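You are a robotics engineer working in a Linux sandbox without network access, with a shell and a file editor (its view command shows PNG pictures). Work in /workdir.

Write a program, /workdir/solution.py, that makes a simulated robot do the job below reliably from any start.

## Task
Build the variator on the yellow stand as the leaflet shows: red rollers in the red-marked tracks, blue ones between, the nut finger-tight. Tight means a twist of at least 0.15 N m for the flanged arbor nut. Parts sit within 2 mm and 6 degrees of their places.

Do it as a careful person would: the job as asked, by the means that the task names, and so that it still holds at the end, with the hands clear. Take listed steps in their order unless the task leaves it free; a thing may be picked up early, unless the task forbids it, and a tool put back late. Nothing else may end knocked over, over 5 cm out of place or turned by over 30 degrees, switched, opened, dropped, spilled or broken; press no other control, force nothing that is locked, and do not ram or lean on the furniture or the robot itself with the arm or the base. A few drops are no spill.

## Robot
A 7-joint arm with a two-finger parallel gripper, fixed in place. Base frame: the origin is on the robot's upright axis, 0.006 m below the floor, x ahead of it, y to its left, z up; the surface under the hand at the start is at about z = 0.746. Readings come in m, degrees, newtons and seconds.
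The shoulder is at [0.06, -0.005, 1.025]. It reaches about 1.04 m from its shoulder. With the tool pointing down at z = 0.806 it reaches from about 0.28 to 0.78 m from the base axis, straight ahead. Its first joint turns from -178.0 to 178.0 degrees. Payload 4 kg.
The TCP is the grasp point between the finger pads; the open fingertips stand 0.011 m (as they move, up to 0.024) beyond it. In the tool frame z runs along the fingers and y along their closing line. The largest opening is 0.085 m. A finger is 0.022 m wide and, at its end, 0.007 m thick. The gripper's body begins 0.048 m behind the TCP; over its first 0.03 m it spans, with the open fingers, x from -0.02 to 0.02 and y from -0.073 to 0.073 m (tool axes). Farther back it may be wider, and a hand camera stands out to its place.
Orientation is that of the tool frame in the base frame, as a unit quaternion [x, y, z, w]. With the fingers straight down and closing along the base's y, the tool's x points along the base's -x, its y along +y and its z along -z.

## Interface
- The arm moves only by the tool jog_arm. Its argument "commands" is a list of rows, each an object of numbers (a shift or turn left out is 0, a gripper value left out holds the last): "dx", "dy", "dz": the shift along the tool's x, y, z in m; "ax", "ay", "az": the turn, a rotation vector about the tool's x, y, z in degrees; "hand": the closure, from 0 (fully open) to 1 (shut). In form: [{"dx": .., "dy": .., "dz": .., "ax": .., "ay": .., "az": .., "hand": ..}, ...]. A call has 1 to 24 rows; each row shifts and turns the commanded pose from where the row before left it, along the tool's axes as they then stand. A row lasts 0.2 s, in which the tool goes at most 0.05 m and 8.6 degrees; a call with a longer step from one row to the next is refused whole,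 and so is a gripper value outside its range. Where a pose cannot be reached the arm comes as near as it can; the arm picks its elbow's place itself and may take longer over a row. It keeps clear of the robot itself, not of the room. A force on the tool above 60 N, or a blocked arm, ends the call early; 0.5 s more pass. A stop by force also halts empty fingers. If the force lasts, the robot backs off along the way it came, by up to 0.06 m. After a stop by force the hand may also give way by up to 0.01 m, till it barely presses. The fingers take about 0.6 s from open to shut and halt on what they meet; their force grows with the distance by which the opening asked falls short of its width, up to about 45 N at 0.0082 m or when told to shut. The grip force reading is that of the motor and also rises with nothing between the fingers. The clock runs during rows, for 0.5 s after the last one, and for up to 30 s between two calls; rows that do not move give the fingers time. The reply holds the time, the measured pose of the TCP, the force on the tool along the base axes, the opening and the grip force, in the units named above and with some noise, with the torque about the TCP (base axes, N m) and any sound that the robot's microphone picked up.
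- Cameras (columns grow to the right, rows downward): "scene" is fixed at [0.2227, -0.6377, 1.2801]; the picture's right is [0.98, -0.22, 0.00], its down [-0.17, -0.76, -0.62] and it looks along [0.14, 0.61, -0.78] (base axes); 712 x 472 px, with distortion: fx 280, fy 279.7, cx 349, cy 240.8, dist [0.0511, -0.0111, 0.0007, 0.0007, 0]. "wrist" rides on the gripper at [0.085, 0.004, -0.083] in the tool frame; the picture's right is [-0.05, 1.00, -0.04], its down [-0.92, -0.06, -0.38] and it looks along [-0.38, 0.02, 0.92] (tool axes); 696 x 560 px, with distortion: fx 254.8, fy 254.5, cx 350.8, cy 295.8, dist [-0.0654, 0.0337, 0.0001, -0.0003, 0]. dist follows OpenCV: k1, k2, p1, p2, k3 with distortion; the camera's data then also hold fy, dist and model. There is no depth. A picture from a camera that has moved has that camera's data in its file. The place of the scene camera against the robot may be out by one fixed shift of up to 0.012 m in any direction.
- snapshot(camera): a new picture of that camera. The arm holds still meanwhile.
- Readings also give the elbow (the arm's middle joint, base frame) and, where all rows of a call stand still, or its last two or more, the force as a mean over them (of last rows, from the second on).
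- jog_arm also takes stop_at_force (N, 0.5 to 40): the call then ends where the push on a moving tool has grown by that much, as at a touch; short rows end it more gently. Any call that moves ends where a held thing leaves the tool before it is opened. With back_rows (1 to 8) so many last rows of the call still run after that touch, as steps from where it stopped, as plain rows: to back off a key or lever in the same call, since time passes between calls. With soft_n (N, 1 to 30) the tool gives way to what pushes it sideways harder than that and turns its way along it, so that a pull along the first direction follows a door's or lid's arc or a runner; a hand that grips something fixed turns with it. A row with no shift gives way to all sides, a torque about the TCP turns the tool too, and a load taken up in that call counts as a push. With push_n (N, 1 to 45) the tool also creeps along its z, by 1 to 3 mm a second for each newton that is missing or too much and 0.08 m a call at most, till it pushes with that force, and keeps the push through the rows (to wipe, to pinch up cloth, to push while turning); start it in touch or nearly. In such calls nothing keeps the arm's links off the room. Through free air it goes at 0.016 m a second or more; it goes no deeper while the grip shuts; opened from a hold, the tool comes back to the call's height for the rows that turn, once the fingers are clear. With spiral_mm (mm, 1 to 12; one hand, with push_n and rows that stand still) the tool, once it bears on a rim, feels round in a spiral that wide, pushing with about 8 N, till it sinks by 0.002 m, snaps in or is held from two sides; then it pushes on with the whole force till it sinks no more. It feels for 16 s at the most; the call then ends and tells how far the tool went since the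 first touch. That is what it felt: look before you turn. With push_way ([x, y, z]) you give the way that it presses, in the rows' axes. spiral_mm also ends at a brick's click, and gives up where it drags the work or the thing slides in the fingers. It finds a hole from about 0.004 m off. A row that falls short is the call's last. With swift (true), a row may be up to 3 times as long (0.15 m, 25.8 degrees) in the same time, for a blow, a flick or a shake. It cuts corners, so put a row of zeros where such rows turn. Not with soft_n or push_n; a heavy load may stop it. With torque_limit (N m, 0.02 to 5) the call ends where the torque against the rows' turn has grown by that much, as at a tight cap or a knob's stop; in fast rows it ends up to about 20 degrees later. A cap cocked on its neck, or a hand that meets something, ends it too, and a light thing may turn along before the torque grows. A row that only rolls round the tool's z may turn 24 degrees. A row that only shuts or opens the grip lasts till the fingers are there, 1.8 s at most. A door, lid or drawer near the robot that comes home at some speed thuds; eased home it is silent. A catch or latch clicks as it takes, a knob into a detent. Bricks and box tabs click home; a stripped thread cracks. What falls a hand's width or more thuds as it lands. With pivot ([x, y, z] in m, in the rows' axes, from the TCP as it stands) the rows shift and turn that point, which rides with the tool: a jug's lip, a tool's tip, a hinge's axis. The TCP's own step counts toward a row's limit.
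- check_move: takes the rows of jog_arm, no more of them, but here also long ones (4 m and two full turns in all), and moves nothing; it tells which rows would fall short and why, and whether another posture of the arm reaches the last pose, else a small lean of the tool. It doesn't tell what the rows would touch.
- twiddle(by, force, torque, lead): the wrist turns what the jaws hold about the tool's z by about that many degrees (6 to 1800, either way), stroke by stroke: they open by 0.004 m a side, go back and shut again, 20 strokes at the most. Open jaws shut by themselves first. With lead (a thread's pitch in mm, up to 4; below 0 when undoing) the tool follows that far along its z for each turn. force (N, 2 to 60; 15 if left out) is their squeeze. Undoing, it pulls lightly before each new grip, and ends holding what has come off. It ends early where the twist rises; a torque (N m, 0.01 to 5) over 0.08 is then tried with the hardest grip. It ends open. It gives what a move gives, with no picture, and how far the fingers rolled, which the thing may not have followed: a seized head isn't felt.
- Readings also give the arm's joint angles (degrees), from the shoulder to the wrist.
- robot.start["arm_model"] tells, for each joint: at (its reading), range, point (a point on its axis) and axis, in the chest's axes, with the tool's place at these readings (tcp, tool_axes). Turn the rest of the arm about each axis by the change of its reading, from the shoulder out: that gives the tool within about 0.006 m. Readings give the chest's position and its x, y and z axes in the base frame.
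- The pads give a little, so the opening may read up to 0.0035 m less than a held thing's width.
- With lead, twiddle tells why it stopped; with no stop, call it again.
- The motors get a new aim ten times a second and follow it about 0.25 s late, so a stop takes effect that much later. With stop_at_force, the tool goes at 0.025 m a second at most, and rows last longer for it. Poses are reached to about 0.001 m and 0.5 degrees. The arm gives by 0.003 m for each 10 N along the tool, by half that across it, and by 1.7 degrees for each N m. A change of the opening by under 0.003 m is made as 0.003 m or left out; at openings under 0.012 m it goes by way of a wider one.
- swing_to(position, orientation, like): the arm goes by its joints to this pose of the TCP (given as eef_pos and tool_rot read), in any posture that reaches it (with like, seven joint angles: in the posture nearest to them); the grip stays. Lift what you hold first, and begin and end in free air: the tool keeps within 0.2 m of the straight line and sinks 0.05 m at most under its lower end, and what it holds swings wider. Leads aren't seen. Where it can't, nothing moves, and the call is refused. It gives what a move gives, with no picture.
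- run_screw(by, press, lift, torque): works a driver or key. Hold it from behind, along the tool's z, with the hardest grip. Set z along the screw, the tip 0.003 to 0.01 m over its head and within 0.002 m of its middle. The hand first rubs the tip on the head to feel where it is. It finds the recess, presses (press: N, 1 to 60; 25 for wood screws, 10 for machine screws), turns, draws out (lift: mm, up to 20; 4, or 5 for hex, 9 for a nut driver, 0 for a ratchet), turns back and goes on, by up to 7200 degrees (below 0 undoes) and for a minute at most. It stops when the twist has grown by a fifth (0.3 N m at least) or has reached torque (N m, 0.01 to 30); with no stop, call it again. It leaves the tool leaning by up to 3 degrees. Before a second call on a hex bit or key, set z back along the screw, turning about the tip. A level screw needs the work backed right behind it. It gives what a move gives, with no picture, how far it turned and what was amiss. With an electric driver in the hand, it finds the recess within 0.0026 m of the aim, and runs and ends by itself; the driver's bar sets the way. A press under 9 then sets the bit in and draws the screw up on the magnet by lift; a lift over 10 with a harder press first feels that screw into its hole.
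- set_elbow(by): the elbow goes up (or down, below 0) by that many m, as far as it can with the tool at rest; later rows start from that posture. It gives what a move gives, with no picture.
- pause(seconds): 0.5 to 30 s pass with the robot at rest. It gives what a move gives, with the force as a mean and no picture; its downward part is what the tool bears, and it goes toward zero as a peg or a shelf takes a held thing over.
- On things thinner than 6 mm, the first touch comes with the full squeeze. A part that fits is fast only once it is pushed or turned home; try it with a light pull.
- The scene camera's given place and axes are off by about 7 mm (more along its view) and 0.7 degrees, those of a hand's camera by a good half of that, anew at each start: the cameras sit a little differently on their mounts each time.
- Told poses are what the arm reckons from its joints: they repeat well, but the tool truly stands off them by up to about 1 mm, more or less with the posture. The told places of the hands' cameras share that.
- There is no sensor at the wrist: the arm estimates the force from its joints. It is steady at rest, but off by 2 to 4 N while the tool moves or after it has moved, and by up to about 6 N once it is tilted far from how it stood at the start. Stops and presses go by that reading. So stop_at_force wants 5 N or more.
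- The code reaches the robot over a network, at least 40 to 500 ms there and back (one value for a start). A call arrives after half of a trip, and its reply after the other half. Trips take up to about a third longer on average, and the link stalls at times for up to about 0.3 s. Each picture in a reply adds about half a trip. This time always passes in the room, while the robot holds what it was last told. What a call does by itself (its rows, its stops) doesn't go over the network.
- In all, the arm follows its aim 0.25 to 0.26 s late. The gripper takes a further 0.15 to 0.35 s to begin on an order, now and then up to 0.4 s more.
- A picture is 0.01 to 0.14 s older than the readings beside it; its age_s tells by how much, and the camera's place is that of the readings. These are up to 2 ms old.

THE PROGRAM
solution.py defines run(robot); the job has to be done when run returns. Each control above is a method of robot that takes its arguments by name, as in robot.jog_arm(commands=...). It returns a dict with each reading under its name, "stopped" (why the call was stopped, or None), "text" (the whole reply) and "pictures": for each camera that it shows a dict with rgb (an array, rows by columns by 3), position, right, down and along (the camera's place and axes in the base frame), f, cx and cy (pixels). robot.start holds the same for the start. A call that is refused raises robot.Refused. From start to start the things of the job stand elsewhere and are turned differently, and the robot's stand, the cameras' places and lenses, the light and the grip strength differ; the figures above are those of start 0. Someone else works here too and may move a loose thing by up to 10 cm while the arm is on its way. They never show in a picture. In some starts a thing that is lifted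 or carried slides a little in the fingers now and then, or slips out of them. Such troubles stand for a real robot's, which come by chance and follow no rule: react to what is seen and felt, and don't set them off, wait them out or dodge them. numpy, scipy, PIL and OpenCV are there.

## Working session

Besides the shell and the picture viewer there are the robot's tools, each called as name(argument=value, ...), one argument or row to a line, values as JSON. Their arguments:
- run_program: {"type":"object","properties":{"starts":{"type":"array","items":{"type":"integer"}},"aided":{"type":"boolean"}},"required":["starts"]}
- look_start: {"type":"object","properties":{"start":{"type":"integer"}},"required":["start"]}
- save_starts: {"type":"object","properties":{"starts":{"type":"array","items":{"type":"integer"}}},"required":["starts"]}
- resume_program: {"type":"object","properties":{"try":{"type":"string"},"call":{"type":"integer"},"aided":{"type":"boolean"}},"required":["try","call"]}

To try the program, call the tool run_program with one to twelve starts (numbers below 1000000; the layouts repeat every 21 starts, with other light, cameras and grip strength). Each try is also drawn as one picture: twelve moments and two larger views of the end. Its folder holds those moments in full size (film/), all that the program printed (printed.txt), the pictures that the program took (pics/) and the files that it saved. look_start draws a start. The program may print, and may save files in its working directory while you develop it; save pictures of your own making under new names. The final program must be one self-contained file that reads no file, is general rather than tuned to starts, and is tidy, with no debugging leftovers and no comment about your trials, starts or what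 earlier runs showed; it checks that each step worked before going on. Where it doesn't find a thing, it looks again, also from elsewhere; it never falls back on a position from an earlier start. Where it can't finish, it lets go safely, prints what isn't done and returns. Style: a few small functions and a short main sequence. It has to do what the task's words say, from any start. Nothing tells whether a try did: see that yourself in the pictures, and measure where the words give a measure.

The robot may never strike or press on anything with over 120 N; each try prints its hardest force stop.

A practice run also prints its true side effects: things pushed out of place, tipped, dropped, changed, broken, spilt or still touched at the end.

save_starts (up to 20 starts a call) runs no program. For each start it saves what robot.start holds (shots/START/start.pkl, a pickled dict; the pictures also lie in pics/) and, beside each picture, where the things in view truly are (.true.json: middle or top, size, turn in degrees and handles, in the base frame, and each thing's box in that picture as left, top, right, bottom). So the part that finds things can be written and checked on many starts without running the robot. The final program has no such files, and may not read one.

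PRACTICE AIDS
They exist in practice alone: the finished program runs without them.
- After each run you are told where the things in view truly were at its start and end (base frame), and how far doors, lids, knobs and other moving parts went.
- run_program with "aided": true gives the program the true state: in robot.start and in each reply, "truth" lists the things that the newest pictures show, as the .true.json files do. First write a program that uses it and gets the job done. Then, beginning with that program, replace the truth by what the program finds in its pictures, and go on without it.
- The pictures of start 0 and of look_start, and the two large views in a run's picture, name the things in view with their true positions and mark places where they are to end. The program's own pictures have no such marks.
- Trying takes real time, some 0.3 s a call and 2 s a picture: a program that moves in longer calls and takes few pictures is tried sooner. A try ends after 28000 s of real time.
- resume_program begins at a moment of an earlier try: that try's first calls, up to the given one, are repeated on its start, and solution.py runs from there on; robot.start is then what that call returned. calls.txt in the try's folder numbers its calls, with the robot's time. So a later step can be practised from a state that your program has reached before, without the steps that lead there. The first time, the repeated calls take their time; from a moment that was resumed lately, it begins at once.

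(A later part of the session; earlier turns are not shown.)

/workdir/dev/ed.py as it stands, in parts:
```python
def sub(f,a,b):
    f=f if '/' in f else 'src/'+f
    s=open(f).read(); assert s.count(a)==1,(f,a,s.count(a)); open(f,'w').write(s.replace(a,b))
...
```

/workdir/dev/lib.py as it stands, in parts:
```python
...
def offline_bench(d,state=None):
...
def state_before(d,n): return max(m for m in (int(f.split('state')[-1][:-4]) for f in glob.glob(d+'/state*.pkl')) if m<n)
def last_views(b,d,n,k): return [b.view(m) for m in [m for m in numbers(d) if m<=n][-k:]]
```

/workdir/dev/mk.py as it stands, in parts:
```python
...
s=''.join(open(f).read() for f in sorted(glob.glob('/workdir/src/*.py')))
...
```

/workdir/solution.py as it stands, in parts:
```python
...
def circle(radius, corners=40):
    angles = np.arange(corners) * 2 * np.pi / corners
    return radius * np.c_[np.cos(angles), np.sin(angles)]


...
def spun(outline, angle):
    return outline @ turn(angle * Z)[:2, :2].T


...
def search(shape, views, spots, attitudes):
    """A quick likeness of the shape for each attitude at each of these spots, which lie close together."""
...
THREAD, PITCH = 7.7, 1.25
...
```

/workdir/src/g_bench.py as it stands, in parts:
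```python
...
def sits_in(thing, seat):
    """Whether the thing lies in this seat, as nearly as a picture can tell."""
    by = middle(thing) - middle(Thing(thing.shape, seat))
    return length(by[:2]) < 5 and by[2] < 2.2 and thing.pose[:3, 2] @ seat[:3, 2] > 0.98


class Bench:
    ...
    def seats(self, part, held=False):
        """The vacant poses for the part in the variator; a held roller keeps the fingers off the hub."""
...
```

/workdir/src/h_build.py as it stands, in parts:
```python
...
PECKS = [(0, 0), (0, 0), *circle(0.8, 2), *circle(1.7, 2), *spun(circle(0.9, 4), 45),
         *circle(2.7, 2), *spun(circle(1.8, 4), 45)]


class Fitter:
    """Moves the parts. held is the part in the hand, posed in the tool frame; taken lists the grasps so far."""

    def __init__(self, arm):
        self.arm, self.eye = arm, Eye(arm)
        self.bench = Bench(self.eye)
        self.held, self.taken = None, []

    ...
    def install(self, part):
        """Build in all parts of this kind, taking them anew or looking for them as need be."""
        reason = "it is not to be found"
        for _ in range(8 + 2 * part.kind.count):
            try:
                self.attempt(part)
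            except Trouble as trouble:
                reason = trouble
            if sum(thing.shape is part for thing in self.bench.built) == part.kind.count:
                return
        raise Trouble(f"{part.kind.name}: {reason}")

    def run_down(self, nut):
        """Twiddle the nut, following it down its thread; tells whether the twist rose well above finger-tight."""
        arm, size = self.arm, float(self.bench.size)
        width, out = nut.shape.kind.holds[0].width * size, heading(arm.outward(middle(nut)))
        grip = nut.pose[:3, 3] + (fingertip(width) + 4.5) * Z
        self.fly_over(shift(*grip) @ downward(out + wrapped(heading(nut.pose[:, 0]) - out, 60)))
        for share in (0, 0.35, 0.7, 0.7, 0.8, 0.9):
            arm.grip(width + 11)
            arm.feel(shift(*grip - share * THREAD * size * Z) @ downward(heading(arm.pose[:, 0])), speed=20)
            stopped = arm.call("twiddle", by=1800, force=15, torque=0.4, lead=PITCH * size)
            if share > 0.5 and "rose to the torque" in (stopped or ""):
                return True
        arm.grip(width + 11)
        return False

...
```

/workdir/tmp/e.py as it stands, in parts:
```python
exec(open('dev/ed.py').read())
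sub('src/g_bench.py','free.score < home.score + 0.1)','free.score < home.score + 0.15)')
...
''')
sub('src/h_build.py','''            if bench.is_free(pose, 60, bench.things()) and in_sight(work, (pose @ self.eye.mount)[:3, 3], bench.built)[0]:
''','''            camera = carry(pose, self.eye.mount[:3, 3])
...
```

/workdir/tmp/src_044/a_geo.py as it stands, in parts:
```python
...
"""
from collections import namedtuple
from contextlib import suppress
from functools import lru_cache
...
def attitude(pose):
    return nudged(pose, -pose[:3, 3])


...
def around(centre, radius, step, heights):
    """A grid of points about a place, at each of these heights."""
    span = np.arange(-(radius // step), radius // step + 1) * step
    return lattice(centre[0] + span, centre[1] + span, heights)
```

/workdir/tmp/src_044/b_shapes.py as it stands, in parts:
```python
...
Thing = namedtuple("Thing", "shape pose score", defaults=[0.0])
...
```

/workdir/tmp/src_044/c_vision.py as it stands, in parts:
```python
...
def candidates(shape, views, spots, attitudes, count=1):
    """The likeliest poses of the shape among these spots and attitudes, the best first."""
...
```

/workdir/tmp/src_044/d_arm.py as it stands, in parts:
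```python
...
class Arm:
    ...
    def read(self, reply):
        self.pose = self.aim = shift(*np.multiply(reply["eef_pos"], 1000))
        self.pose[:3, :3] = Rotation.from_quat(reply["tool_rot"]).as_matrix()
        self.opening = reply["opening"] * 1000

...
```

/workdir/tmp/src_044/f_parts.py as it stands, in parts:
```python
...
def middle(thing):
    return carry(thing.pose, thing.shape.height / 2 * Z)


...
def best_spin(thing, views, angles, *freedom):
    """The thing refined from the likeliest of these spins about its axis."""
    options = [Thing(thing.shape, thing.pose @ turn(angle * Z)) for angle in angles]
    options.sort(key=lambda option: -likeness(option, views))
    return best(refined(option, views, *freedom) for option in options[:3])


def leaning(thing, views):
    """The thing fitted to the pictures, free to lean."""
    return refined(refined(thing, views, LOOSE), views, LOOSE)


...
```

```bash
cd /workdir; cat dev/lib.py; grep -h -A14 "ATTEMPT .* roller" runs/04[0-3]*/log.txt runs/03[5-9]*/log.txt >/dev/null; for f in runs/03[5-9]*/log.txt runs/04[0-3]*/log.txt; do awk -v f=$f '/ATTEMPT/{k=$3" "$4} /onfirm|CONFIRMED/{ if (k ~ /roller/) print f, k, $0}' $f; done | grep -c . ; for f in runs/03[5-9]*/log.txt runs/04[0-3]*/log.txt; do awk -v f=$f '/ATTEMPT/{k=$3" "$4} /onfirm|CONFIRMED/{ if (k ~ /roller/) print f, k, $0}' $f; done | grep -E "NOT|FREE" | cut -c1-200
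```

```text
import glob,pickle,sys,time
for f in sorted(glob.glob('/workdir/src/*.py')): exec(compile(open(f).read(),f,'exec'))
np.set_printoptions(precision=2,suppress=True,linewidth=200)
def lean(axis): return unit(np.cross(Z, axis)+1e-8*X) * np.degrees(np.arccos(np.clip(axis[2], -1, 1)))
def old(f):
    p=pickle.load(open(f,'rb')); T=shift(*p['tcp']*1000); T[:3,:3]=p['R']; return p,T
def overlay(view,things,k=4,pad=25,size=None,label=None,centre=None):
    if not isinstance(things,list): things=[things]
    px=[view.trace(t,view.visible_edges(t))[0] for t in things]
    a=view.pixels(carry(things[0].pose,things[0].shape.points))
    c=(a.min(0)+a.max(0))/2; r=min(300,(a.max(0)-a.min(0)).max()/2+pad)
    if size: k=size/(2*r)
    n=int(round(2*r*k))
    M=np.array([[k,0,-(c[0]-r)*k],[0,k,-(c[1]-r)*k]])
    im=cv2.warpAffine(view.rgb,M,(n,n),flags=cv2.INTER_CUBIC).clip(0,255).astype(np.uint8)[:,:,::-1].copy()
    for p,col in zip(px,[(0,255,0),(255,0,255),(0,255,255),(255,255,0)]*9):
        for q in p@M[:,:2].T+M[:,2]: cv2.circle(im,(int(q[0]*16),int(q[1]*16)),14,col,-1,cv2.LINE_AA,4)
    if label: cv2.putText(im,label,(3,14),0,.45,(0,0,255),1)
    return im
def montage(ims,cols,out='/workdir/tmp/a.png'):
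    H=max(i.shape[0] for i in ims);W=max(i.shape[1] for i in ims)
    ims=[np.pad(i,((0,H-i.shape[0]),(0,W-i.shape[1]),(0,0))) for i in ims]
    while len(ims)%cols: ims.append(np.zeros_like(ims[0]))
    cv2.imwrite(out,np.vstack([np.hstack(ims[i:i+cols]) for i in range(0,len(ims),cols)]))
def load(f,mount=None):
    p=pickle.load(open(f,'rb'))
    if p['rgb'].ndim!=3: p['rgb']=cv2.imdecode(p['rgb'],1)
    v=View(p,p['tool']@(p['mount'] if mount is None else mount),[Thing(hand(round(p['opening'])),p['tool'])]); v.tool=p['tool']; v.n=int(f[-7:-4]); return v
def dataset(d):
    c=pickle.load(open(d+'/cal.pkl','rb')); told,mount,pose,k,truth=c[:5]
    ns=c[5] if len(c)>5 else range(3,26,2)
    V=[load(f'{d}/v{n:03d}.pkl',mount) for n in ns]; Eye.__new__(Eye).balance_white(V)
    return Thing(Shape(STAND,k),pose),V,list(truth.values())
def fmt(T,ref=None):
    if ref is not None: T=np.linalg.inv(ref)@T
    return f"{T[:3,3].round(1)} lean{lean(T[:3,2]*np.sign(T[2,2]+1e-9))[:2].round(1)} yaw{heading(T[:3,0]):.1f}"
def offline_bench(d,state=None):
    __import__("gc").collect()
    class R: start=pickle.load(open('/workdir/shots/0/start.pkl','rb'))
    stand,V,T=dataset(d); b=Bench.__new__(Bench); b.arm=Arm(R); b.wrist=Shape(WRIST); b.views=V; b.size=stand.shape.size
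    b.parts=[Part(k,b.size) for k in KINDS]; b.sh={p.kind.name:p for p in b.parts}; b.sh[None]=stand.shape
    b.blanks=[]
    if state is None:
        b.foot=stand.pose[:3,3]; b.leaflet=find_leaflet(V,b.foot,b.arm.outward(b.foot)); b.built=[stand]; b.loose=[]; b.bumps=[]; b.face=b.red_track=None; b.T=T
    else:
        b.__dict__.update(pickle.load(open(state if isinstance(state,str) else f'{d}/state{state:03d}.pkl','rb')))
        b.built,b.loose=([Thing(b.sh[n],p,1) for n,p in L] for L in (b.built,b.loose))
    def view(n,d=d):
        v=load(f'{d}/v{n:03d}.pkl'); v.gains=V[0].gains; v.blockers+=[Thing(b.sh[n],p) for n,p in v.picture.get('blockers',[])]; return v
    b.view=view
    return b
def numbers(d): return sorted(int(f.split('/v')[-1][:-4]) for f in glob.glob(d+'/v*.pkl'))
def state_before(d,n): return max(m for m in (int(f.split('state')[-1][:-4]) for f in glob.glob(d+'/state*.pkl')) if m<n)
def last_views(b,d,n,k): return [b.view(m) for m in [m for m in numbers(d) if m<=n][-k:]]
212
runs/038_start118/log.txt blue roller [317]  NOT CONFIRMED [0.7 0.2 0.1] 0.00 0.00 -0.00 -0.00 truth[ 38.6 -14.4  -0.3] t23 FREE 0.00 [8.7 1.2 2.4] lean[ 0.3 -8.8] yaw-2.6
runs/038_start118/log.txt blue roller [400]  NOT CONFIRMED [ 0.4  0.9 -0.1] 0.00 0.00 -0.00 -0.00 truth[ 39.  -15.2  -0.1] t23 FREE 0.00 [ 8.3 -0.1  2.7] lean[ 0.2 -7.5] yaw-1.7
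runs/039_start119/log.txt blue roller [309]  confirm [0.5 0.3 0.2] 0.55 truth[ 1.2 -0.5  0.8] t17 FREE 0.64 [-0.6  2.1  1.1] lean[-2.7 -0.6] yaw7.8
runs/039_start151/log.txt blue roller [348]  confirm [0.2 0.6 0.1] 0.67 truth[-0.2 -0.2  0.8] t5 FREE 0.60 [-1.3  5.4  0.2] lean[-10.4  -0.4] yaw-0.7
runs/039_start151/log.txt blue roller [376]  confirm [-0.4 -0.3  0.1] 0.74 truth[ 0.9 -1.3  1.5] t0 FREE 0.36 [ 1.2  6.4 -1.1] lean[1.5 9.1] yaw-0.9
```

```bash
cd /workdir; cat > dev/roller_test.py <<'EOF'
exec(open('/workdir/dev/lib.py').read())
import re
cv2.setNumThreads(1)
i,n=int(sys.argv[1]),int(sys.argv[2])
D=sorted(glob.glob('/workdir/runs/03[5-9]_*')+glob.glob('/workdir/runs/04[03]_*'))[i::n]
for d in D:
    kind=None
    for l in open(d+'/log.txt'):
        if 'ATTEMPT' in l: kind=' '.join(l.split()[2:])
        if kind and 'roller' in kind and ('  confirm' in l or 'NOT CONF' in l):
            m=int(re.match(r'\[(\d+)\]',l)[1])
            try: b=offline_bench(d,state_before(d,m))
            except Exception as e: print('skip',d,e); continue
            V=last_views(b,d,m,3); part=b.sh[kind]
            b.built=[t for t in V[-1].blockers[1:]]
            out=[]
            for seat in b.seats(part)[::2]:
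                home=best_spin(Thing(part,seat),V,[0],(2,2,.3,.1,.1,3))
                spots=around(seat[:3,3],4,1,seat[2,3]+np.arange(12))
                free=leaning(*candidates(part,V,spots,[attitude(home.pose)]),V)
                by=middle(free)-middle(Thing(part,seat))
                out.append((round(float(home.score),2),round(float(free.score),2),int(sits_in(free,seat)),round(float(by[2]),1)))
            print(d[-12:],kind,m,sorted(out,reverse=True),flush=True)
EOF
(timeout 560 python3 dev/roller_test.py 0 2 > tmp/rt0.txt 2>&1 &  timeout 560 python3 dev/roller_test.py 1 2 > tmp/rt1.txt 2>&1; wait); cat tmp/rt0.txt tmp/rt1.txt | wc -l; python3 - <<'EOF'
import re,ast,numpy as np
for col in ('red','blue'):
    P=[];N=[]
    for l in open('/workdir/tmp/rt0.txt').readlines()+open('/workdir/tmp/rt1.txt').readlines():
        if col in l and '[' in l:
            L=ast.literal_eval(l[l.index('['):]); P.append(L[0]); N+=L[1:]
    P,N=np.array(P),np.array(N)
    print(col,len(P),'home pos',np.sort(P[:,0])[:10],'free pos',np.sort(P[:,1])[:10],'z',np.sort(P[:,3])[[0,1,2,-3,-2,-1]])
    print('   neg home',np.sort(N[:,0])[-10:],'free',np.sort(N[:,1])[-10:])
EOF
```

```text
168
red 81 home pos [0.47 0.47 0.48 0.49 0.49 0.51 0.51 0.53 0.55 0.55] free pos [0.26 0.45 0.46 0.47 0.47 0.5  0.51 0.55 0.56 0.56] z [-3.2 -3.1 -2.4  1.   1.1  1.1]
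   neg home [0.23 0.24 0.24 0.24 0.26 0.26 0.27 0.28 0.28 0.31] free [0.41 0.42 0.43 0.46 0.51 0.56 0.56 0.56 0.59 0.63]
blue 79 home pos [0.45 0.47 0.48 0.48 0.49 0.5  0.51 0.53 0.54 0.54] free pos [0.4  0.47 0.49 0.49 0.5  0.5  0.52 0.53 0.53 0.54] z [-2.6 -1.8 -1.5  2.   2.1  2.2]
   neg home [0.14 0.15 0.15 0.16 0.17 0.17 0.19 0.19 0.19 0.25] free [0.52 0.52 0.52 0.53 0.54 0.54 0.55 0.57 0.58 0.67]
```

```bash
cd /workdir; python3 - <<'EOF'
import re,ast,numpy as np
for col in ('red','blue'):
    for l in open('/workdir/tmp/rt0.txt').readlines()+open('/workdir/tmp/rt1.txt').readlines():
        if col in l and '[' in l:
            L=ast.literal_eval(l[l.index('['):])
            if any(x[1]>0.45 for x in L[1:]): print(l.strip())
EOF
```

```text
035_start101 red roller 170 [(0.74, 0.7, 1, -0.1), (0.1, 0.51, 0, 14.2), (-0.05, 0.24, 0, -6.3)]
037_start106 red roller 167 [(0.57, 0.62, 1, -0.5), (0.16, 0.56, 1, -7.1), (0.08, 0.35, 0, -3.6)]
037_start106 red roller 195 [(0.76, 0.75, 1, -1.2), (0.16, 0.59, 0, 13.7)]
038_start118 red roller 189 [(0.49, 0.47, 1, -0.9), (-0.0, 0.31, 0, -3.7), (-0.02, 0.56, 1, -6.7)]
035_start102 red roller 198 [(0.6, 0.62, 1, -1.5), (0.18, 0.56, 0, 11.5)]
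/043_start20 red roller 167 [(0.55, 0.58, 1, -1.6), (0.16, 0.46, 1, -7.9), (0.02, 0.21, 0, -0.5)]
/043_start20 red roller 195 [(0.69, 0.62, 1, -3.1), (0.24, 0.63, 0, 16.1)]
035_start101 blue roller 282 [(0.87, 0.88, 1, -0.7), (0.01, 0.57, 0, 14.0)]
035_start103 blue roller 251 [(0.83, 0.77, 1, -1.1), (0.11, 0.55, 0, 13.6), (-0.01, 0.09, 0, 8.0)]
/035_start86 blue roller 254 [(0.8, 0.88, 1, -0.3), (0.02, 0.11, 0, 4.0), (-0.01, 0.52, 0, 14.2)]
036_start116 blue roller 305 [(0.78, 0.75, 1, -0.9), (0.06, 0.5, 0, 15.0), (-0.08, 0.35, 0, 15.7)]
037_start111 blue roller 289 [(0.79, 0.7, 1, 1.5), (0.04, 0.13, 0, 15.4), (-0.01, 0.58, 0, 14.6)]
037_start114 blue roller 259 [(0.69, 0.7, 1, -0.2), (0.11, 0.54, 0, 14.6), (0.07, 0.17, 0, 15.4)]
038_start118 blue roller 273 [(0.75, 0.7, 1, 0.3), (-0.01, 0.52, 0, 13.2), (-0.01, 0.22, 0, 16.2)]
035_start102 blue roller 254 [(0.75, 0.72, 1, 0.6), (-0.0, 0.49, 0, 4.8), (-0.04, 0.27, 0, 14.0)]
036_start115 blue roller 251 [(0.9, 0.96, 1, -0.7), (0.09, 0.15, 0, 7.3), (0.08, 0.46, 0, 6.7)]
037_start112 blue roller 296 [(0.8, 0.84, 1, 1.6), (0.13, 0.46, 0, 7.4), (-0.11, 0.18, 0, 17.0)]
038_start105 blue roller 251 [(0.83, 0.76, 1, 0.1), (0.15, 0.67, 0, 12.3), (-0.01, 0.19, 0, -0.4)]
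038_start117 blue roller 253 [(0.71, 0.74, 1, 0.1), (0.08, 0.52, 0, 15.7), (-0.01, 0.2, 0, 17.6)]
038_start130 blue roller 251 [(0.76, 0.75, 1, -0.1), (0.17, 0.51, 0, 13.5), (-0.07, -0.02, 0, -5.3)]
039_start124 blue roller 266 [(0.74, 0.74, 1, 1.6), (0.04, 0.21, 0, 16.1), (0.03, 0.53, 0, 13.0)]
040_start128 blue roller 268 [(0.66, 0.7, 1, -0.3), (0.16, 0.5, 0, 12.9), (-0.01, 0.16, 0, 14.7)]
040_start132 blue roller 285 [(0.7, 0.71, 1, -0.5), (-0.03, 0.54, 0, 14.9), (-0.04, 0.24, 0, 16.7)]
043_start126 blue roller 251 [(0.93, 0.9, 1, -0.2), (0.19, 0.36, 0, 15.5), (-0.02, 0.52, 0, 13.2)]
```

```bash
cd /workdir; python3 - <<'EOF'
exec(open('dev/ed.py').read())
sub('a_geo.py','"""\nfrom collections import namedtuple','"""\nimport re\nfrom collections import namedtuple')
sub('h_build.py','''         *circle(2.7, 2), *spun(circle(1.8, 4), 45)]

''','''         *circle(2.7, 2), *spun(circle(1.8, 4), 45)]
TWIST_ASKED, TWIST_NEEDED = 0.4, 0.3


def twist_reached(stopped):
    """The twist in N m at which a twiddle ended, from the reason that it gives."""
    slipped = re.search(r"at about ([\\d.]+) N m", stopped)
    return float(slipped[1]) if slipped else TWIST_ASKED * ("rose to the torque" in stopped)

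''')
sub('h_build.py','''torque=0.4, lead=PITCH * size)
            if share > 0.5 and "rose to the torque" in (stopped or ""):''','''torque=TWIST_ASKED, lead=PITCH * size)
            if share > 0.5 and twist_reached(stopped or "") >= TWIST_NEEDED:''')
sub('h_build.py','''            except Trouble as trouble:
                reason = trouble
''','''            except Trouble as trouble:
                reason = trouble
                print(f"The {part.kind.name} is not in yet: {reason}.")
''')
EOF
python3 dev/mk.py final; diff tmp/final_044.py solution.py; python3 -c "
import solution as s
print(s.twist_reached('it turns too hard, or the strokes slip, at about 0.37 N m'), s.twist_reached('the twist at the wrist rose to the torque asked for'), s.twist_reached(''))"; python3 -m pyflakes solution.py 2>/dev/null; rm -rf __pycache__
free -m; df -h /workdir | tail -1; grep -h TEXT runs/0[34]*/log.txt | grep twiddle | sed -E 's/^\[[0-9]+\]//; s/[0-9]+(\.[0-9]+)?/N/g' | sort | uniq -c | sort -rn | head
```

```text
4a5
> import re
1129a1131,1137
> TWIST_ASKED, TWIST_NEEDED = 0.4, 0.3
> 
> 
> def twist_reached(stopped):
>     """The twist in N m at which a twiddle ended, from the reason that it gives."""
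>     slipped = re.search(r"at about ([\d.]+) N m", stopped)
>     return float(slipped[1]) if slipped else TWIST_ASKED * ("rose to the torque" in stopped)
1353a1362
>                 print(f"The {part.kind.name} is not in yet: {reason}.")
1367,1368c1376,1377
<             stopped = arm.call("twiddle", by=1800, force=15, torque=0.4, lead=PITCH * size)
<             if share > 0.5 and "rose to the torque" in (stopped or ""):
---
>             stopped = arm.call("twiddle", by=1800, force=15, torque=TWIST_ASKED, lead=PITCH * size)
>             if share > 0.5 and twist_reached(stopped or "") >= TWIST_NEEDED:
0.37 0.4 0.0
               total        used        free      shared  buff/cache   available
Mem:            3984         418        3401          13         428        3566
Swap:              0           0           0
/dev/vda        252G   15G   67G  19% /
     86  TEXT twiddle ['fingers rolled: N', 'strokes: N']
     40  TEXT twiddle ['fingers rolled: N', 'strokes: N', 'stopped: the twist at the wrist rose to the torque asked for']
      1  TEXT twiddle ['fingers rolled: N', 'strokes: N', 'stopped: it turns too hard, or the strokes slip, at about N N m']
```

```bash
cd /workdir; f=$(grep -l "turns too hard" runs/0[34]*/log.txt); echo $f; grep -A40 RUN_DOWN $f | grep -E "twiddle|confirm|CONF" | cut -c1-220
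```

```text
runs/040_start123/log.txt
[508]     twiddle 0 {'by': 1800, 'force': 15, 'torque': 0.4, 'lead': 1.1591717632358183} [ 568.6 -430.1  877.3] F [1.0, 0.0, 0.8] M [-0.04, 0.03, 0.02] w 28.1 0.1 q347 [35.1, 44.4, -158.1] t 862.0 
[508] TEXT twiddle ['fingers rolled: 920.0', 'strokes: 6']
[511]     twiddle 0 {'by': 1800, 'force': 15, 'torque': 0.4, 'lead': 1.1591717632358183} [ 568.9 -430.3  876.4] F [0.3, -0.6, 0.1] M [0.01, -0.09, 0.05] w 28.1 0.0 q347 [34.5, 43.8, -158.7] t 934.4 
[511] TEXT twiddle ['fingers rolled: 900.0', 'strokes: 6']
[514]     twiddle 0 {'by': 1800, 'force': 15, 'torque': 0.4, 'lead': 1.1591717632358183} [ 569.2 -429.7  873.2] F [0.6, 0.9, 0.5] M [-0.1, 0.08, 0.05] w 28.4 0.0 q347 [35.7, 44.8, -158.5] t 1008.8 
[514] TEXT twiddle ['fingers rolled: 900.0', 'strokes: 6']
[517]     twiddle 0 {'by': 1800, 'force': 15, 'torque': 0.4, 'lead': 1.1591717632358183} [ 568.9 -429.8  877.7] F [0.1, -0.3, 0.0] M [0.01, -0.18, 0.09] w 30.7 0.0 q347 [35.1, 43.9, -158.5] t 1069.5 STOP
[517] TEXT twiddle ['fingers rolled: 499.0', 'strokes: 5', 'stopped: it turns too hard, or the strokes slip, at about 0.37 N m']
[520]     twiddle 0 {'by': 1800, 'force': 15, 'torque': 0.4, 'lead': 1.1591717632358183} [ 569.  -430.6  876.1] F [0.4, 0.6, 0.9] M [-0.12, 0.04, 0.06] w 30.7 0.0 q347 [12.1, 41.9, -37.4] t 1110.9 STOP
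[520] TEXT twiddle ['fingers rolled: 232.0', 'strokes: 4', 'stopped: the twist at the wrist rose to the torque asked for']
[527]  confirm [-0.   0.7 -0.4] 1.05 truth[-0.  -0.6 -0.5] t0 
```

run_program(
  starts=[210,211,215,216,217],
)

```text
start 210: the program ran to its end; ended at 1083 s after 525 calls; force stops 0; side effects: none; picture: runs/048_start210/film.png
truly, at the start (base frame, m): finned drive face middle [0.611, -0.162, 0.768], turned -175.0 degrees; brass shim middle [0.211, -0.428, 0.764], turned 21.0 degrees; long sliding boss middle [0.407, -0.141, 0.773], turned 40.0 degrees; movable drive face middle [0.461, -0.207, 0.773], turned -179.0 degrees; red weight roller middle [0.345, -0.541, 0.764], turned -105.0 degrees; blue weight roller middle [0.272, -0.587, 0.763], turned -134.0 degrees; red weight roller middle [0.308, -0.576, 0.763], turned 38.0 degrees; blue weight roller middle [0.268, -0.54, 0.763], turned -131.0 degrees; red weight roller middle [0.314, -0.509, 0.763], turned -40.0 degrees; blue weight roller middle [0.27, -0.493, 0.763], turned 38.0 degrees; notched ramp plate middle [0.52, -0.064, 0.77], turned -29.0 degrees; slide guide middle [0.091, -0.489, 0.753], turned 83.0 degrees; slide guide middle [0.205, -0.504, 0.761], turned 156.0 degrees; slide guide middle [0.229, -0.562, 0.761], turned 139.0 degrees; short spacer collar middle [0.185, -0.462, 0.76], turned 17.0 degrees; arbor washer middle [0.124, -0.529, 0.764], turned -117.0 degrees
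truly, at the end (base frame, m): finned drive face middle [0.361, -0.366, 0.782], turned 149.0 degrees; movable drive face middle [0.361, -0.367, 0.816], turned 104.0 degrees; notched ramp plate middle [0.361, -0.366, 0.831], turned -16.0 degrees; slide guide middle [0.35, -0.324, 0.83], turned 104.0 degrees; slide guide middle [0.403, -0.379, 0.83], turned -18.0 degrees; slide guide middle [0.329, -0.397, 0.83], turned -136.0 degrees; short spacer collar middle [0.361, -0.366, 0.843], turned 39.0 degrees; arbor washer middle [0.361, -0.367, 0.85], turned -87.0 degrees; flanged arbor nut middle [0.361, -0.366, 0.857], turned -96.0 degrees; variator arbor middle [0.361, -0.366, 0.804], turned -132.0 degrees; pulley board middle [0.519, -0.154, 0.76], turned -140.0 degrees; roller board middle [0.227, -0.54, 0.756], turned -131.0 degrees; variator leaflet middle [0.583, -0.576, 0.878], turned -126.0 degrees
The variator is built and its nut is tight.

start 211: the program ran to its end; ended at 1375 s after 649 calls; force stops 0; side effects: none; picture: runs/048_start211/film.png
truly, at the start (base frame, m): finned drive face middle [0.805, -0.294, 0.768], turned -87.0 degrees; brass shim middle [0.263, -0.517, 0.764], turned 31.0 degrees; long sliding boss middle [0.569, -0.271, 0.773], turned 129.0 degrees; movable drive face middle [0.631, -0.37, 0.773], turned -128.0 degrees; red weight roller middle [0.27, -0.562, 0.763], turned -63.0 degrees; blue weight roller middle [0.328, -0.685, 0.763], turned 25.0 degrees; red weight roller middle [0.278, -0.664, 0.763], turned 46.0 degrees; blue weight roller middle [0.24, -0.619, 0.763], turned 50.0 degrees; red weight roller middle [0.357, -0.649, 0.763], turned -133.0 degrees; blue weight roller middle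 [0.417, -0.619, 0.763], turned 62.0 degrees; notched ramp plate middle [0.676, -0.194, 0.77], turned 142.0 degrees; slide guide middle [0.309, -0.461, 0.752], turned 132.0 degrees; slide guide middle [0.37, -0.565, 0.761], turned -165.0 degrees; slide guide middle [0.31, -0.603, 0.761], turned 117.0 degrees; short spacer collar middle [0.319, -0.527, 0.76], turned -51.0 degrees; arbor washer middle [0.185, -0.624, 0.764], turned -142.0 degrees
truly, at the end (base frame, m): finned drive face middle [0.5, -0.507, 0.782], turned -115.0 degrees; movable drive face middle [0.5, -0.507, 0.816], turned -148.0 degrees; notched ramp plate middle [0.5, -0.508, 0.83], turned 91.0 degrees; slide guide middle [0.464, -0.53, 0.83], turned -148.0 degrees; slide guide middle [0.539, -0.528, 0.83], turned -28.0 degrees; slide guide middle [0.499, -0.464, 0.83], turned 92.0 degrees; short spacer collar middle [0.501, -0.508, 0.842], turned -35.0 degrees; arbor washer middle [0.501, -0.508, 0.849], turned -111.0 degrees; flanged arbor nut middle [0.5, -0.507, 0.856], turned 145.0 degrees; variator arbor middle [0.5, -0.507, 0.804], turned -148.0 degrees; pulley board middle [0.656, -0.281, 0.76], turned -151.0 degrees; variator leaflet middle [0.65, -0.69, 0.878], turned -136.0 degrees; roller board middle [0.288, -0.626, 0.756], turned -126.0 degrees
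The blue roller is not in yet: it cannot be built in as it is held.
The blue roller is not in yet: it is not where it was seen.
The nut is not in yet: it slipped out of the fingers.
The nut is not in yet: it cannot be built in as it is held.
The nut is not in yet: it cannot be built in as it is held.
The variator is built and its nut is tight.

start 215: the program ran to its end; ended at 1039 s after 538 calls; force stops 0; side effects: none; picture: runs/048_start215/film.png
truly, at the start (base frame, m): finned drive face middle [0.803, -0.171, 0.767], turned 164.0 degrees; brass shim middle [0.27, -0.494, 0.765], turned -112.0 degrees; long sliding boss middle [0.55, -0.248, 0.774], turned -174.0 degrees; movable drive face middle [0.645, -0.283, 0.774], turned -53.0 degrees; red weight roller middle [0.388, -0.571, 0.764], turned -135.0 degrees; blue weight roller middle [0.387, -0.531, 0.764], turned -128.0 degrees; red weight roller middle [0.375, -0.632, 0.764], turned -122.0 degrees; blue weight roller middle [0.383, -0.672, 0.764], turned 109.0 degrees; red weight roller middle [0.361, -0.589, 0.764], turned -106.0 degrees; blue weight roller middle [0.304, -0.618, 0.764], turned -12.0 degrees; notched ramp plate middle [0.613, -0.111, 0.771], turned 31.0 degrees; slide guide middle [0.322, -0.745, 0.754], turned -158.0 degrees; slide guide middle [0.356, -0.489, 0.754], turned 79.0 degrees; slide guide middle [0.273, -0.41, 0.754], turned 64.0 degrees; short spacer collar middle [0.266, -0.604, 0.762], turned -2.0 degrees; arbor washer middle [0.204, -0.602, 0.765], turned 63.0 degrees
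truly, at the end (base frame, m): finned drive face middle [0.477, -0.388, 0.782], turned 133.0 degrees; movable drive face middle [0.477, -0.388, 0.815], turned -45.0 degrees; notched ramp plate middle [0.477, -0.388, 0.829], turned 74.0 degrees; slide guide middle [0.507, -0.418, 0.829], turned -46.0 degrees; slide guide middle [0.437, -0.398, 0.829], turned -165.0 degrees; slide guide middle [0.488, -0.348, 0.829], turned 74.0 degrees; short spacer collar middle [0.477, -0.388, 0.841], turned 24.0 degrees; arbor washer middle [0.477, -0.388, 0.847], turned 92.0 degrees; flanged arbor nut middle [0.477, -0.388, 0.854], turned -16.0 degrees; variator arbor middle [0.477, -0.388, 0.804], turned -157.0 degrees; roller board middle [0.306, -0.597, 0.758], turned -122.0 degrees; pulley board middle [0.632, -0.196, 0.761], turned -126.0 degrees; variator leaflet middle [0.641, -0.623, 0.88], turned -139.0 degrees
The slide guide is not in yet: it cannot be built in as it is held.
The variator is built and its nut is tight.

start 216: the program ran to its end; ended at 1187 s after 585 calls; force stops 0; side effects: none; picture: runs/048_start216/film.png
truly, at the start (base frame, m): finned drive face middle [0.695, -0.235, 0.766], turned 87.0 degrees; brass shim middle [0.202, -0.533, 0.761], turned -129.0 degrees; long sliding boss middle [0.427, -0.203, 0.771], turned -169.0 degrees; movable drive face middle [0.456, -0.316, 0.771], turned -4.0 degrees; blue weight roller middle [0.28, -0.597, 0.76], turned 51.0 degrees; red weight roller middle [0.132, -0.579, 0.76], turned -108.0 degrees; red weight roller middle [0.311, -0.763, 0.749], turned 140.0 degrees; blue weight roller middle [0.235, -0.684, 0.76], turned -128.0 degrees; notched ramp plate middle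 [0.539, -0.145, 0.768], turned -9.0 degrees; slide guide middle [0.175, -0.578, 0.758], turned 55.0 degrees; slide guide middle [0.189, -0.503, 0.758], turned 13.0 degrees; short spacer collar middle [0.243, -0.735, 0.757], turned -101.0 degrees; arbor washer middle [0.118, -0.64, 0.761], turned 48.0 degrees; flanged arbor nut middle [0.172, -0.621, 0.758], turned -108.0 degrees
truly, at the end (base frame, m): finned drive face middle [0.404, -0.488, 0.78], turned 51.0 degrees; movable drive face middle [0.404, -0.487, 0.815], turned -20.0 degrees; notched ramp plate middle [0.404, -0.487, 0.83], turned -20.0 degrees; slide guide middle [0.37, -0.515, 0.829], turned -141.0 degrees; slide guide middle [0.397, -0.443, 0.829], turned 100.0 degrees; slide guide middle [0.446, -0.503, 0.829], turned -23.0 degrees; short spacer collar middle [0.404, -0.488, 0.842], turned -80.0 degrees; arbor washer middle [0.404, -0.488, 0.849], turned 78.0 degrees; flanged arbor nut middle [0.404, -0.488, 0.857], turned -108.0 degrees; variator arbor middle [0.404, -0.488, 0.802], turned -139.0 degrees; roller board middle [0.225, -0.646, 0.753], turned -128.0 degrees; pulley board middle [0.533, -0.237, 0.757], turned -142.0 degrees; variator leaflet middle [0.607, -0.659, 0.875], turned -143.0 degrees
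The red roller is not in yet: it slipped out of the fingers.
The red roller is not in yet: it cannot be built in as it is held.
The variator is built and its nut is tight.

start 217: the program ran to its end; ended at 1207 s after 615 calls; force stops 0; side effects: none; picture: runs/048_start217/film.png
truly, at the start (base frame, m): finned drive face middle [0.677, -0.282, 0.769], turned -111.0 degrees; brass shim middle [0.166, -0.579, 0.766], turned -125.0 degrees; long sliding boss middle [0.417, -0.362, 0.775], turned -44.0 degrees; movable drive face middle [0.532, -0.399, 0.775], turned 133.0 degrees; red weight roller middle [0.192, -0.757, 0.765], turned 75.0 degrees; blue weight roller middle [0.233, -0.662, 0.765], turned 46.0 degrees; red weight roller middle [0.17, -0.699, 0.765], turned -88.0 degrees; blue weight roller middle [0.285, -0.692, 0.765], turned -123.0 degrees; red weight roller middle [0.191, -0.672, 0.765], turned -27.0 degrees; blue weight roller middle [0.25, -0.706, 0.765], turned -31.0 degrees; notched ramp plate middle [0.5, -0.226, 0.772], turned -164.0 degrees; slide guide middle [0.149, -0.65, 0.764], turned -29.0 degrees; slide guide middle [0.221, -0.567, 0.755], turned 137.0 degrees; slide guide middle [0.192, -0.859, 0.755], turned 152.0 degrees; short spacer collar middle [0.245, -0.615, 0.763], turned 92.0 degrees; arbor washer middle [0.076, -0.671, 0.766], turned -122.0 degrees
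truly, at the end (base frame, m): finned drive face middle [0.346, -0.545, 0.784], turned 172.0 degrees; movable drive face middle [0.346, -0.545, 0.817], turned 77.0 degrees; notched ramp plate middle [0.346, -0.545, 0.831], turned -163.0 degrees; slide guide middle [0.377, -0.574, 0.83], turned -44.0 degrees; slide guide middle [0.356, -0.504, 0.83], turned 77.0 degrees; slide guide middle [0.306, -0.557, 0.83], turned -163.0 degrees; short spacer collar middle [0.346, -0.545, 0.842], turned 119.0 degrees; arbor washer middle [0.346, -0.545, 0.849], turned -98.0 degrees; flanged arbor nut middle [0.346, -0.545, 0.856], turned -5.0 degrees; variator arbor middle [0.346, -0.545, 0.805], turned -154.0 degrees; pulley board middle [0.519, -0.311, 0.762], turned -126.0 degrees; variator leaflet middle [0.515, -0.805, 0.881], turned -127.0 degrees; roller board middle [0.175, -0.687, 0.759], turned -134.0 degrees
The slide guide is not in yet: it cannot be built in as it is held.
The collar is not in yet: it does not go in.
The variator is built and its nut is tight.
```

```bash
cd /workdir; cat dev/check_final.py | head -30; python3 dev/check_final.py 048_start210,361,-367,816 048_start211,500,-507,816 048_start215,477,-388,815 048_start216,404,-487,815 048_start217,346,-545,817
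```

```text
exec(open('/workdir/dev/lib.py').read())
import json,os
ims=[]
for spec in sys.argv[1:]:
    d,x,y,z=spec.split(','); c=np.array([x,y,z],float); d='runs/'+d; V=[]
    for f in sorted(glob.glob(d+'/pics/*wrist.json'),key=lambda f:int(os.path.basename(f).split('_')[0])):
        p=json.load(open(f)); pos=np.array(p['position'])*1000
        if length((pos-c)[:2])>110 or pos[2]-c[2]>260: continue
        p['rgb']=cv2.imread(f[:-4]+'png')[:,:,::-1]; v=View(p,camera_pose(p)); v.n=os.path.basename(f).split('_')[0]
        t=tone(v.colours(c+np.c_[circle(27,72),np.full(72,3)]))
        V.append(((t[:,1]>0.2).sum(),v.n,v.rgb,v.pixels(c),v.distance(c),v.focal[0]))
    for s,n,rgb,px,dist,f in (max(V,key=lambda a:a[0]),V[-3]):
        k=380/(2*68*f/dist); M=np.array([[k,0,190-px[0]*k],[0,k,190-px[1]*k]])
        im=cv2.warpAffine(rgb,M,(380,380),flags=cv2.INTER_CUBIC)[:,:,::-1].copy(); cv2.putText(im,d[5:]+' '+n,(3,14),0,.5,(0,0,255),1); ims.append(im)
montage(ims[::2]+ims[1::2],len(ims)//2)
```

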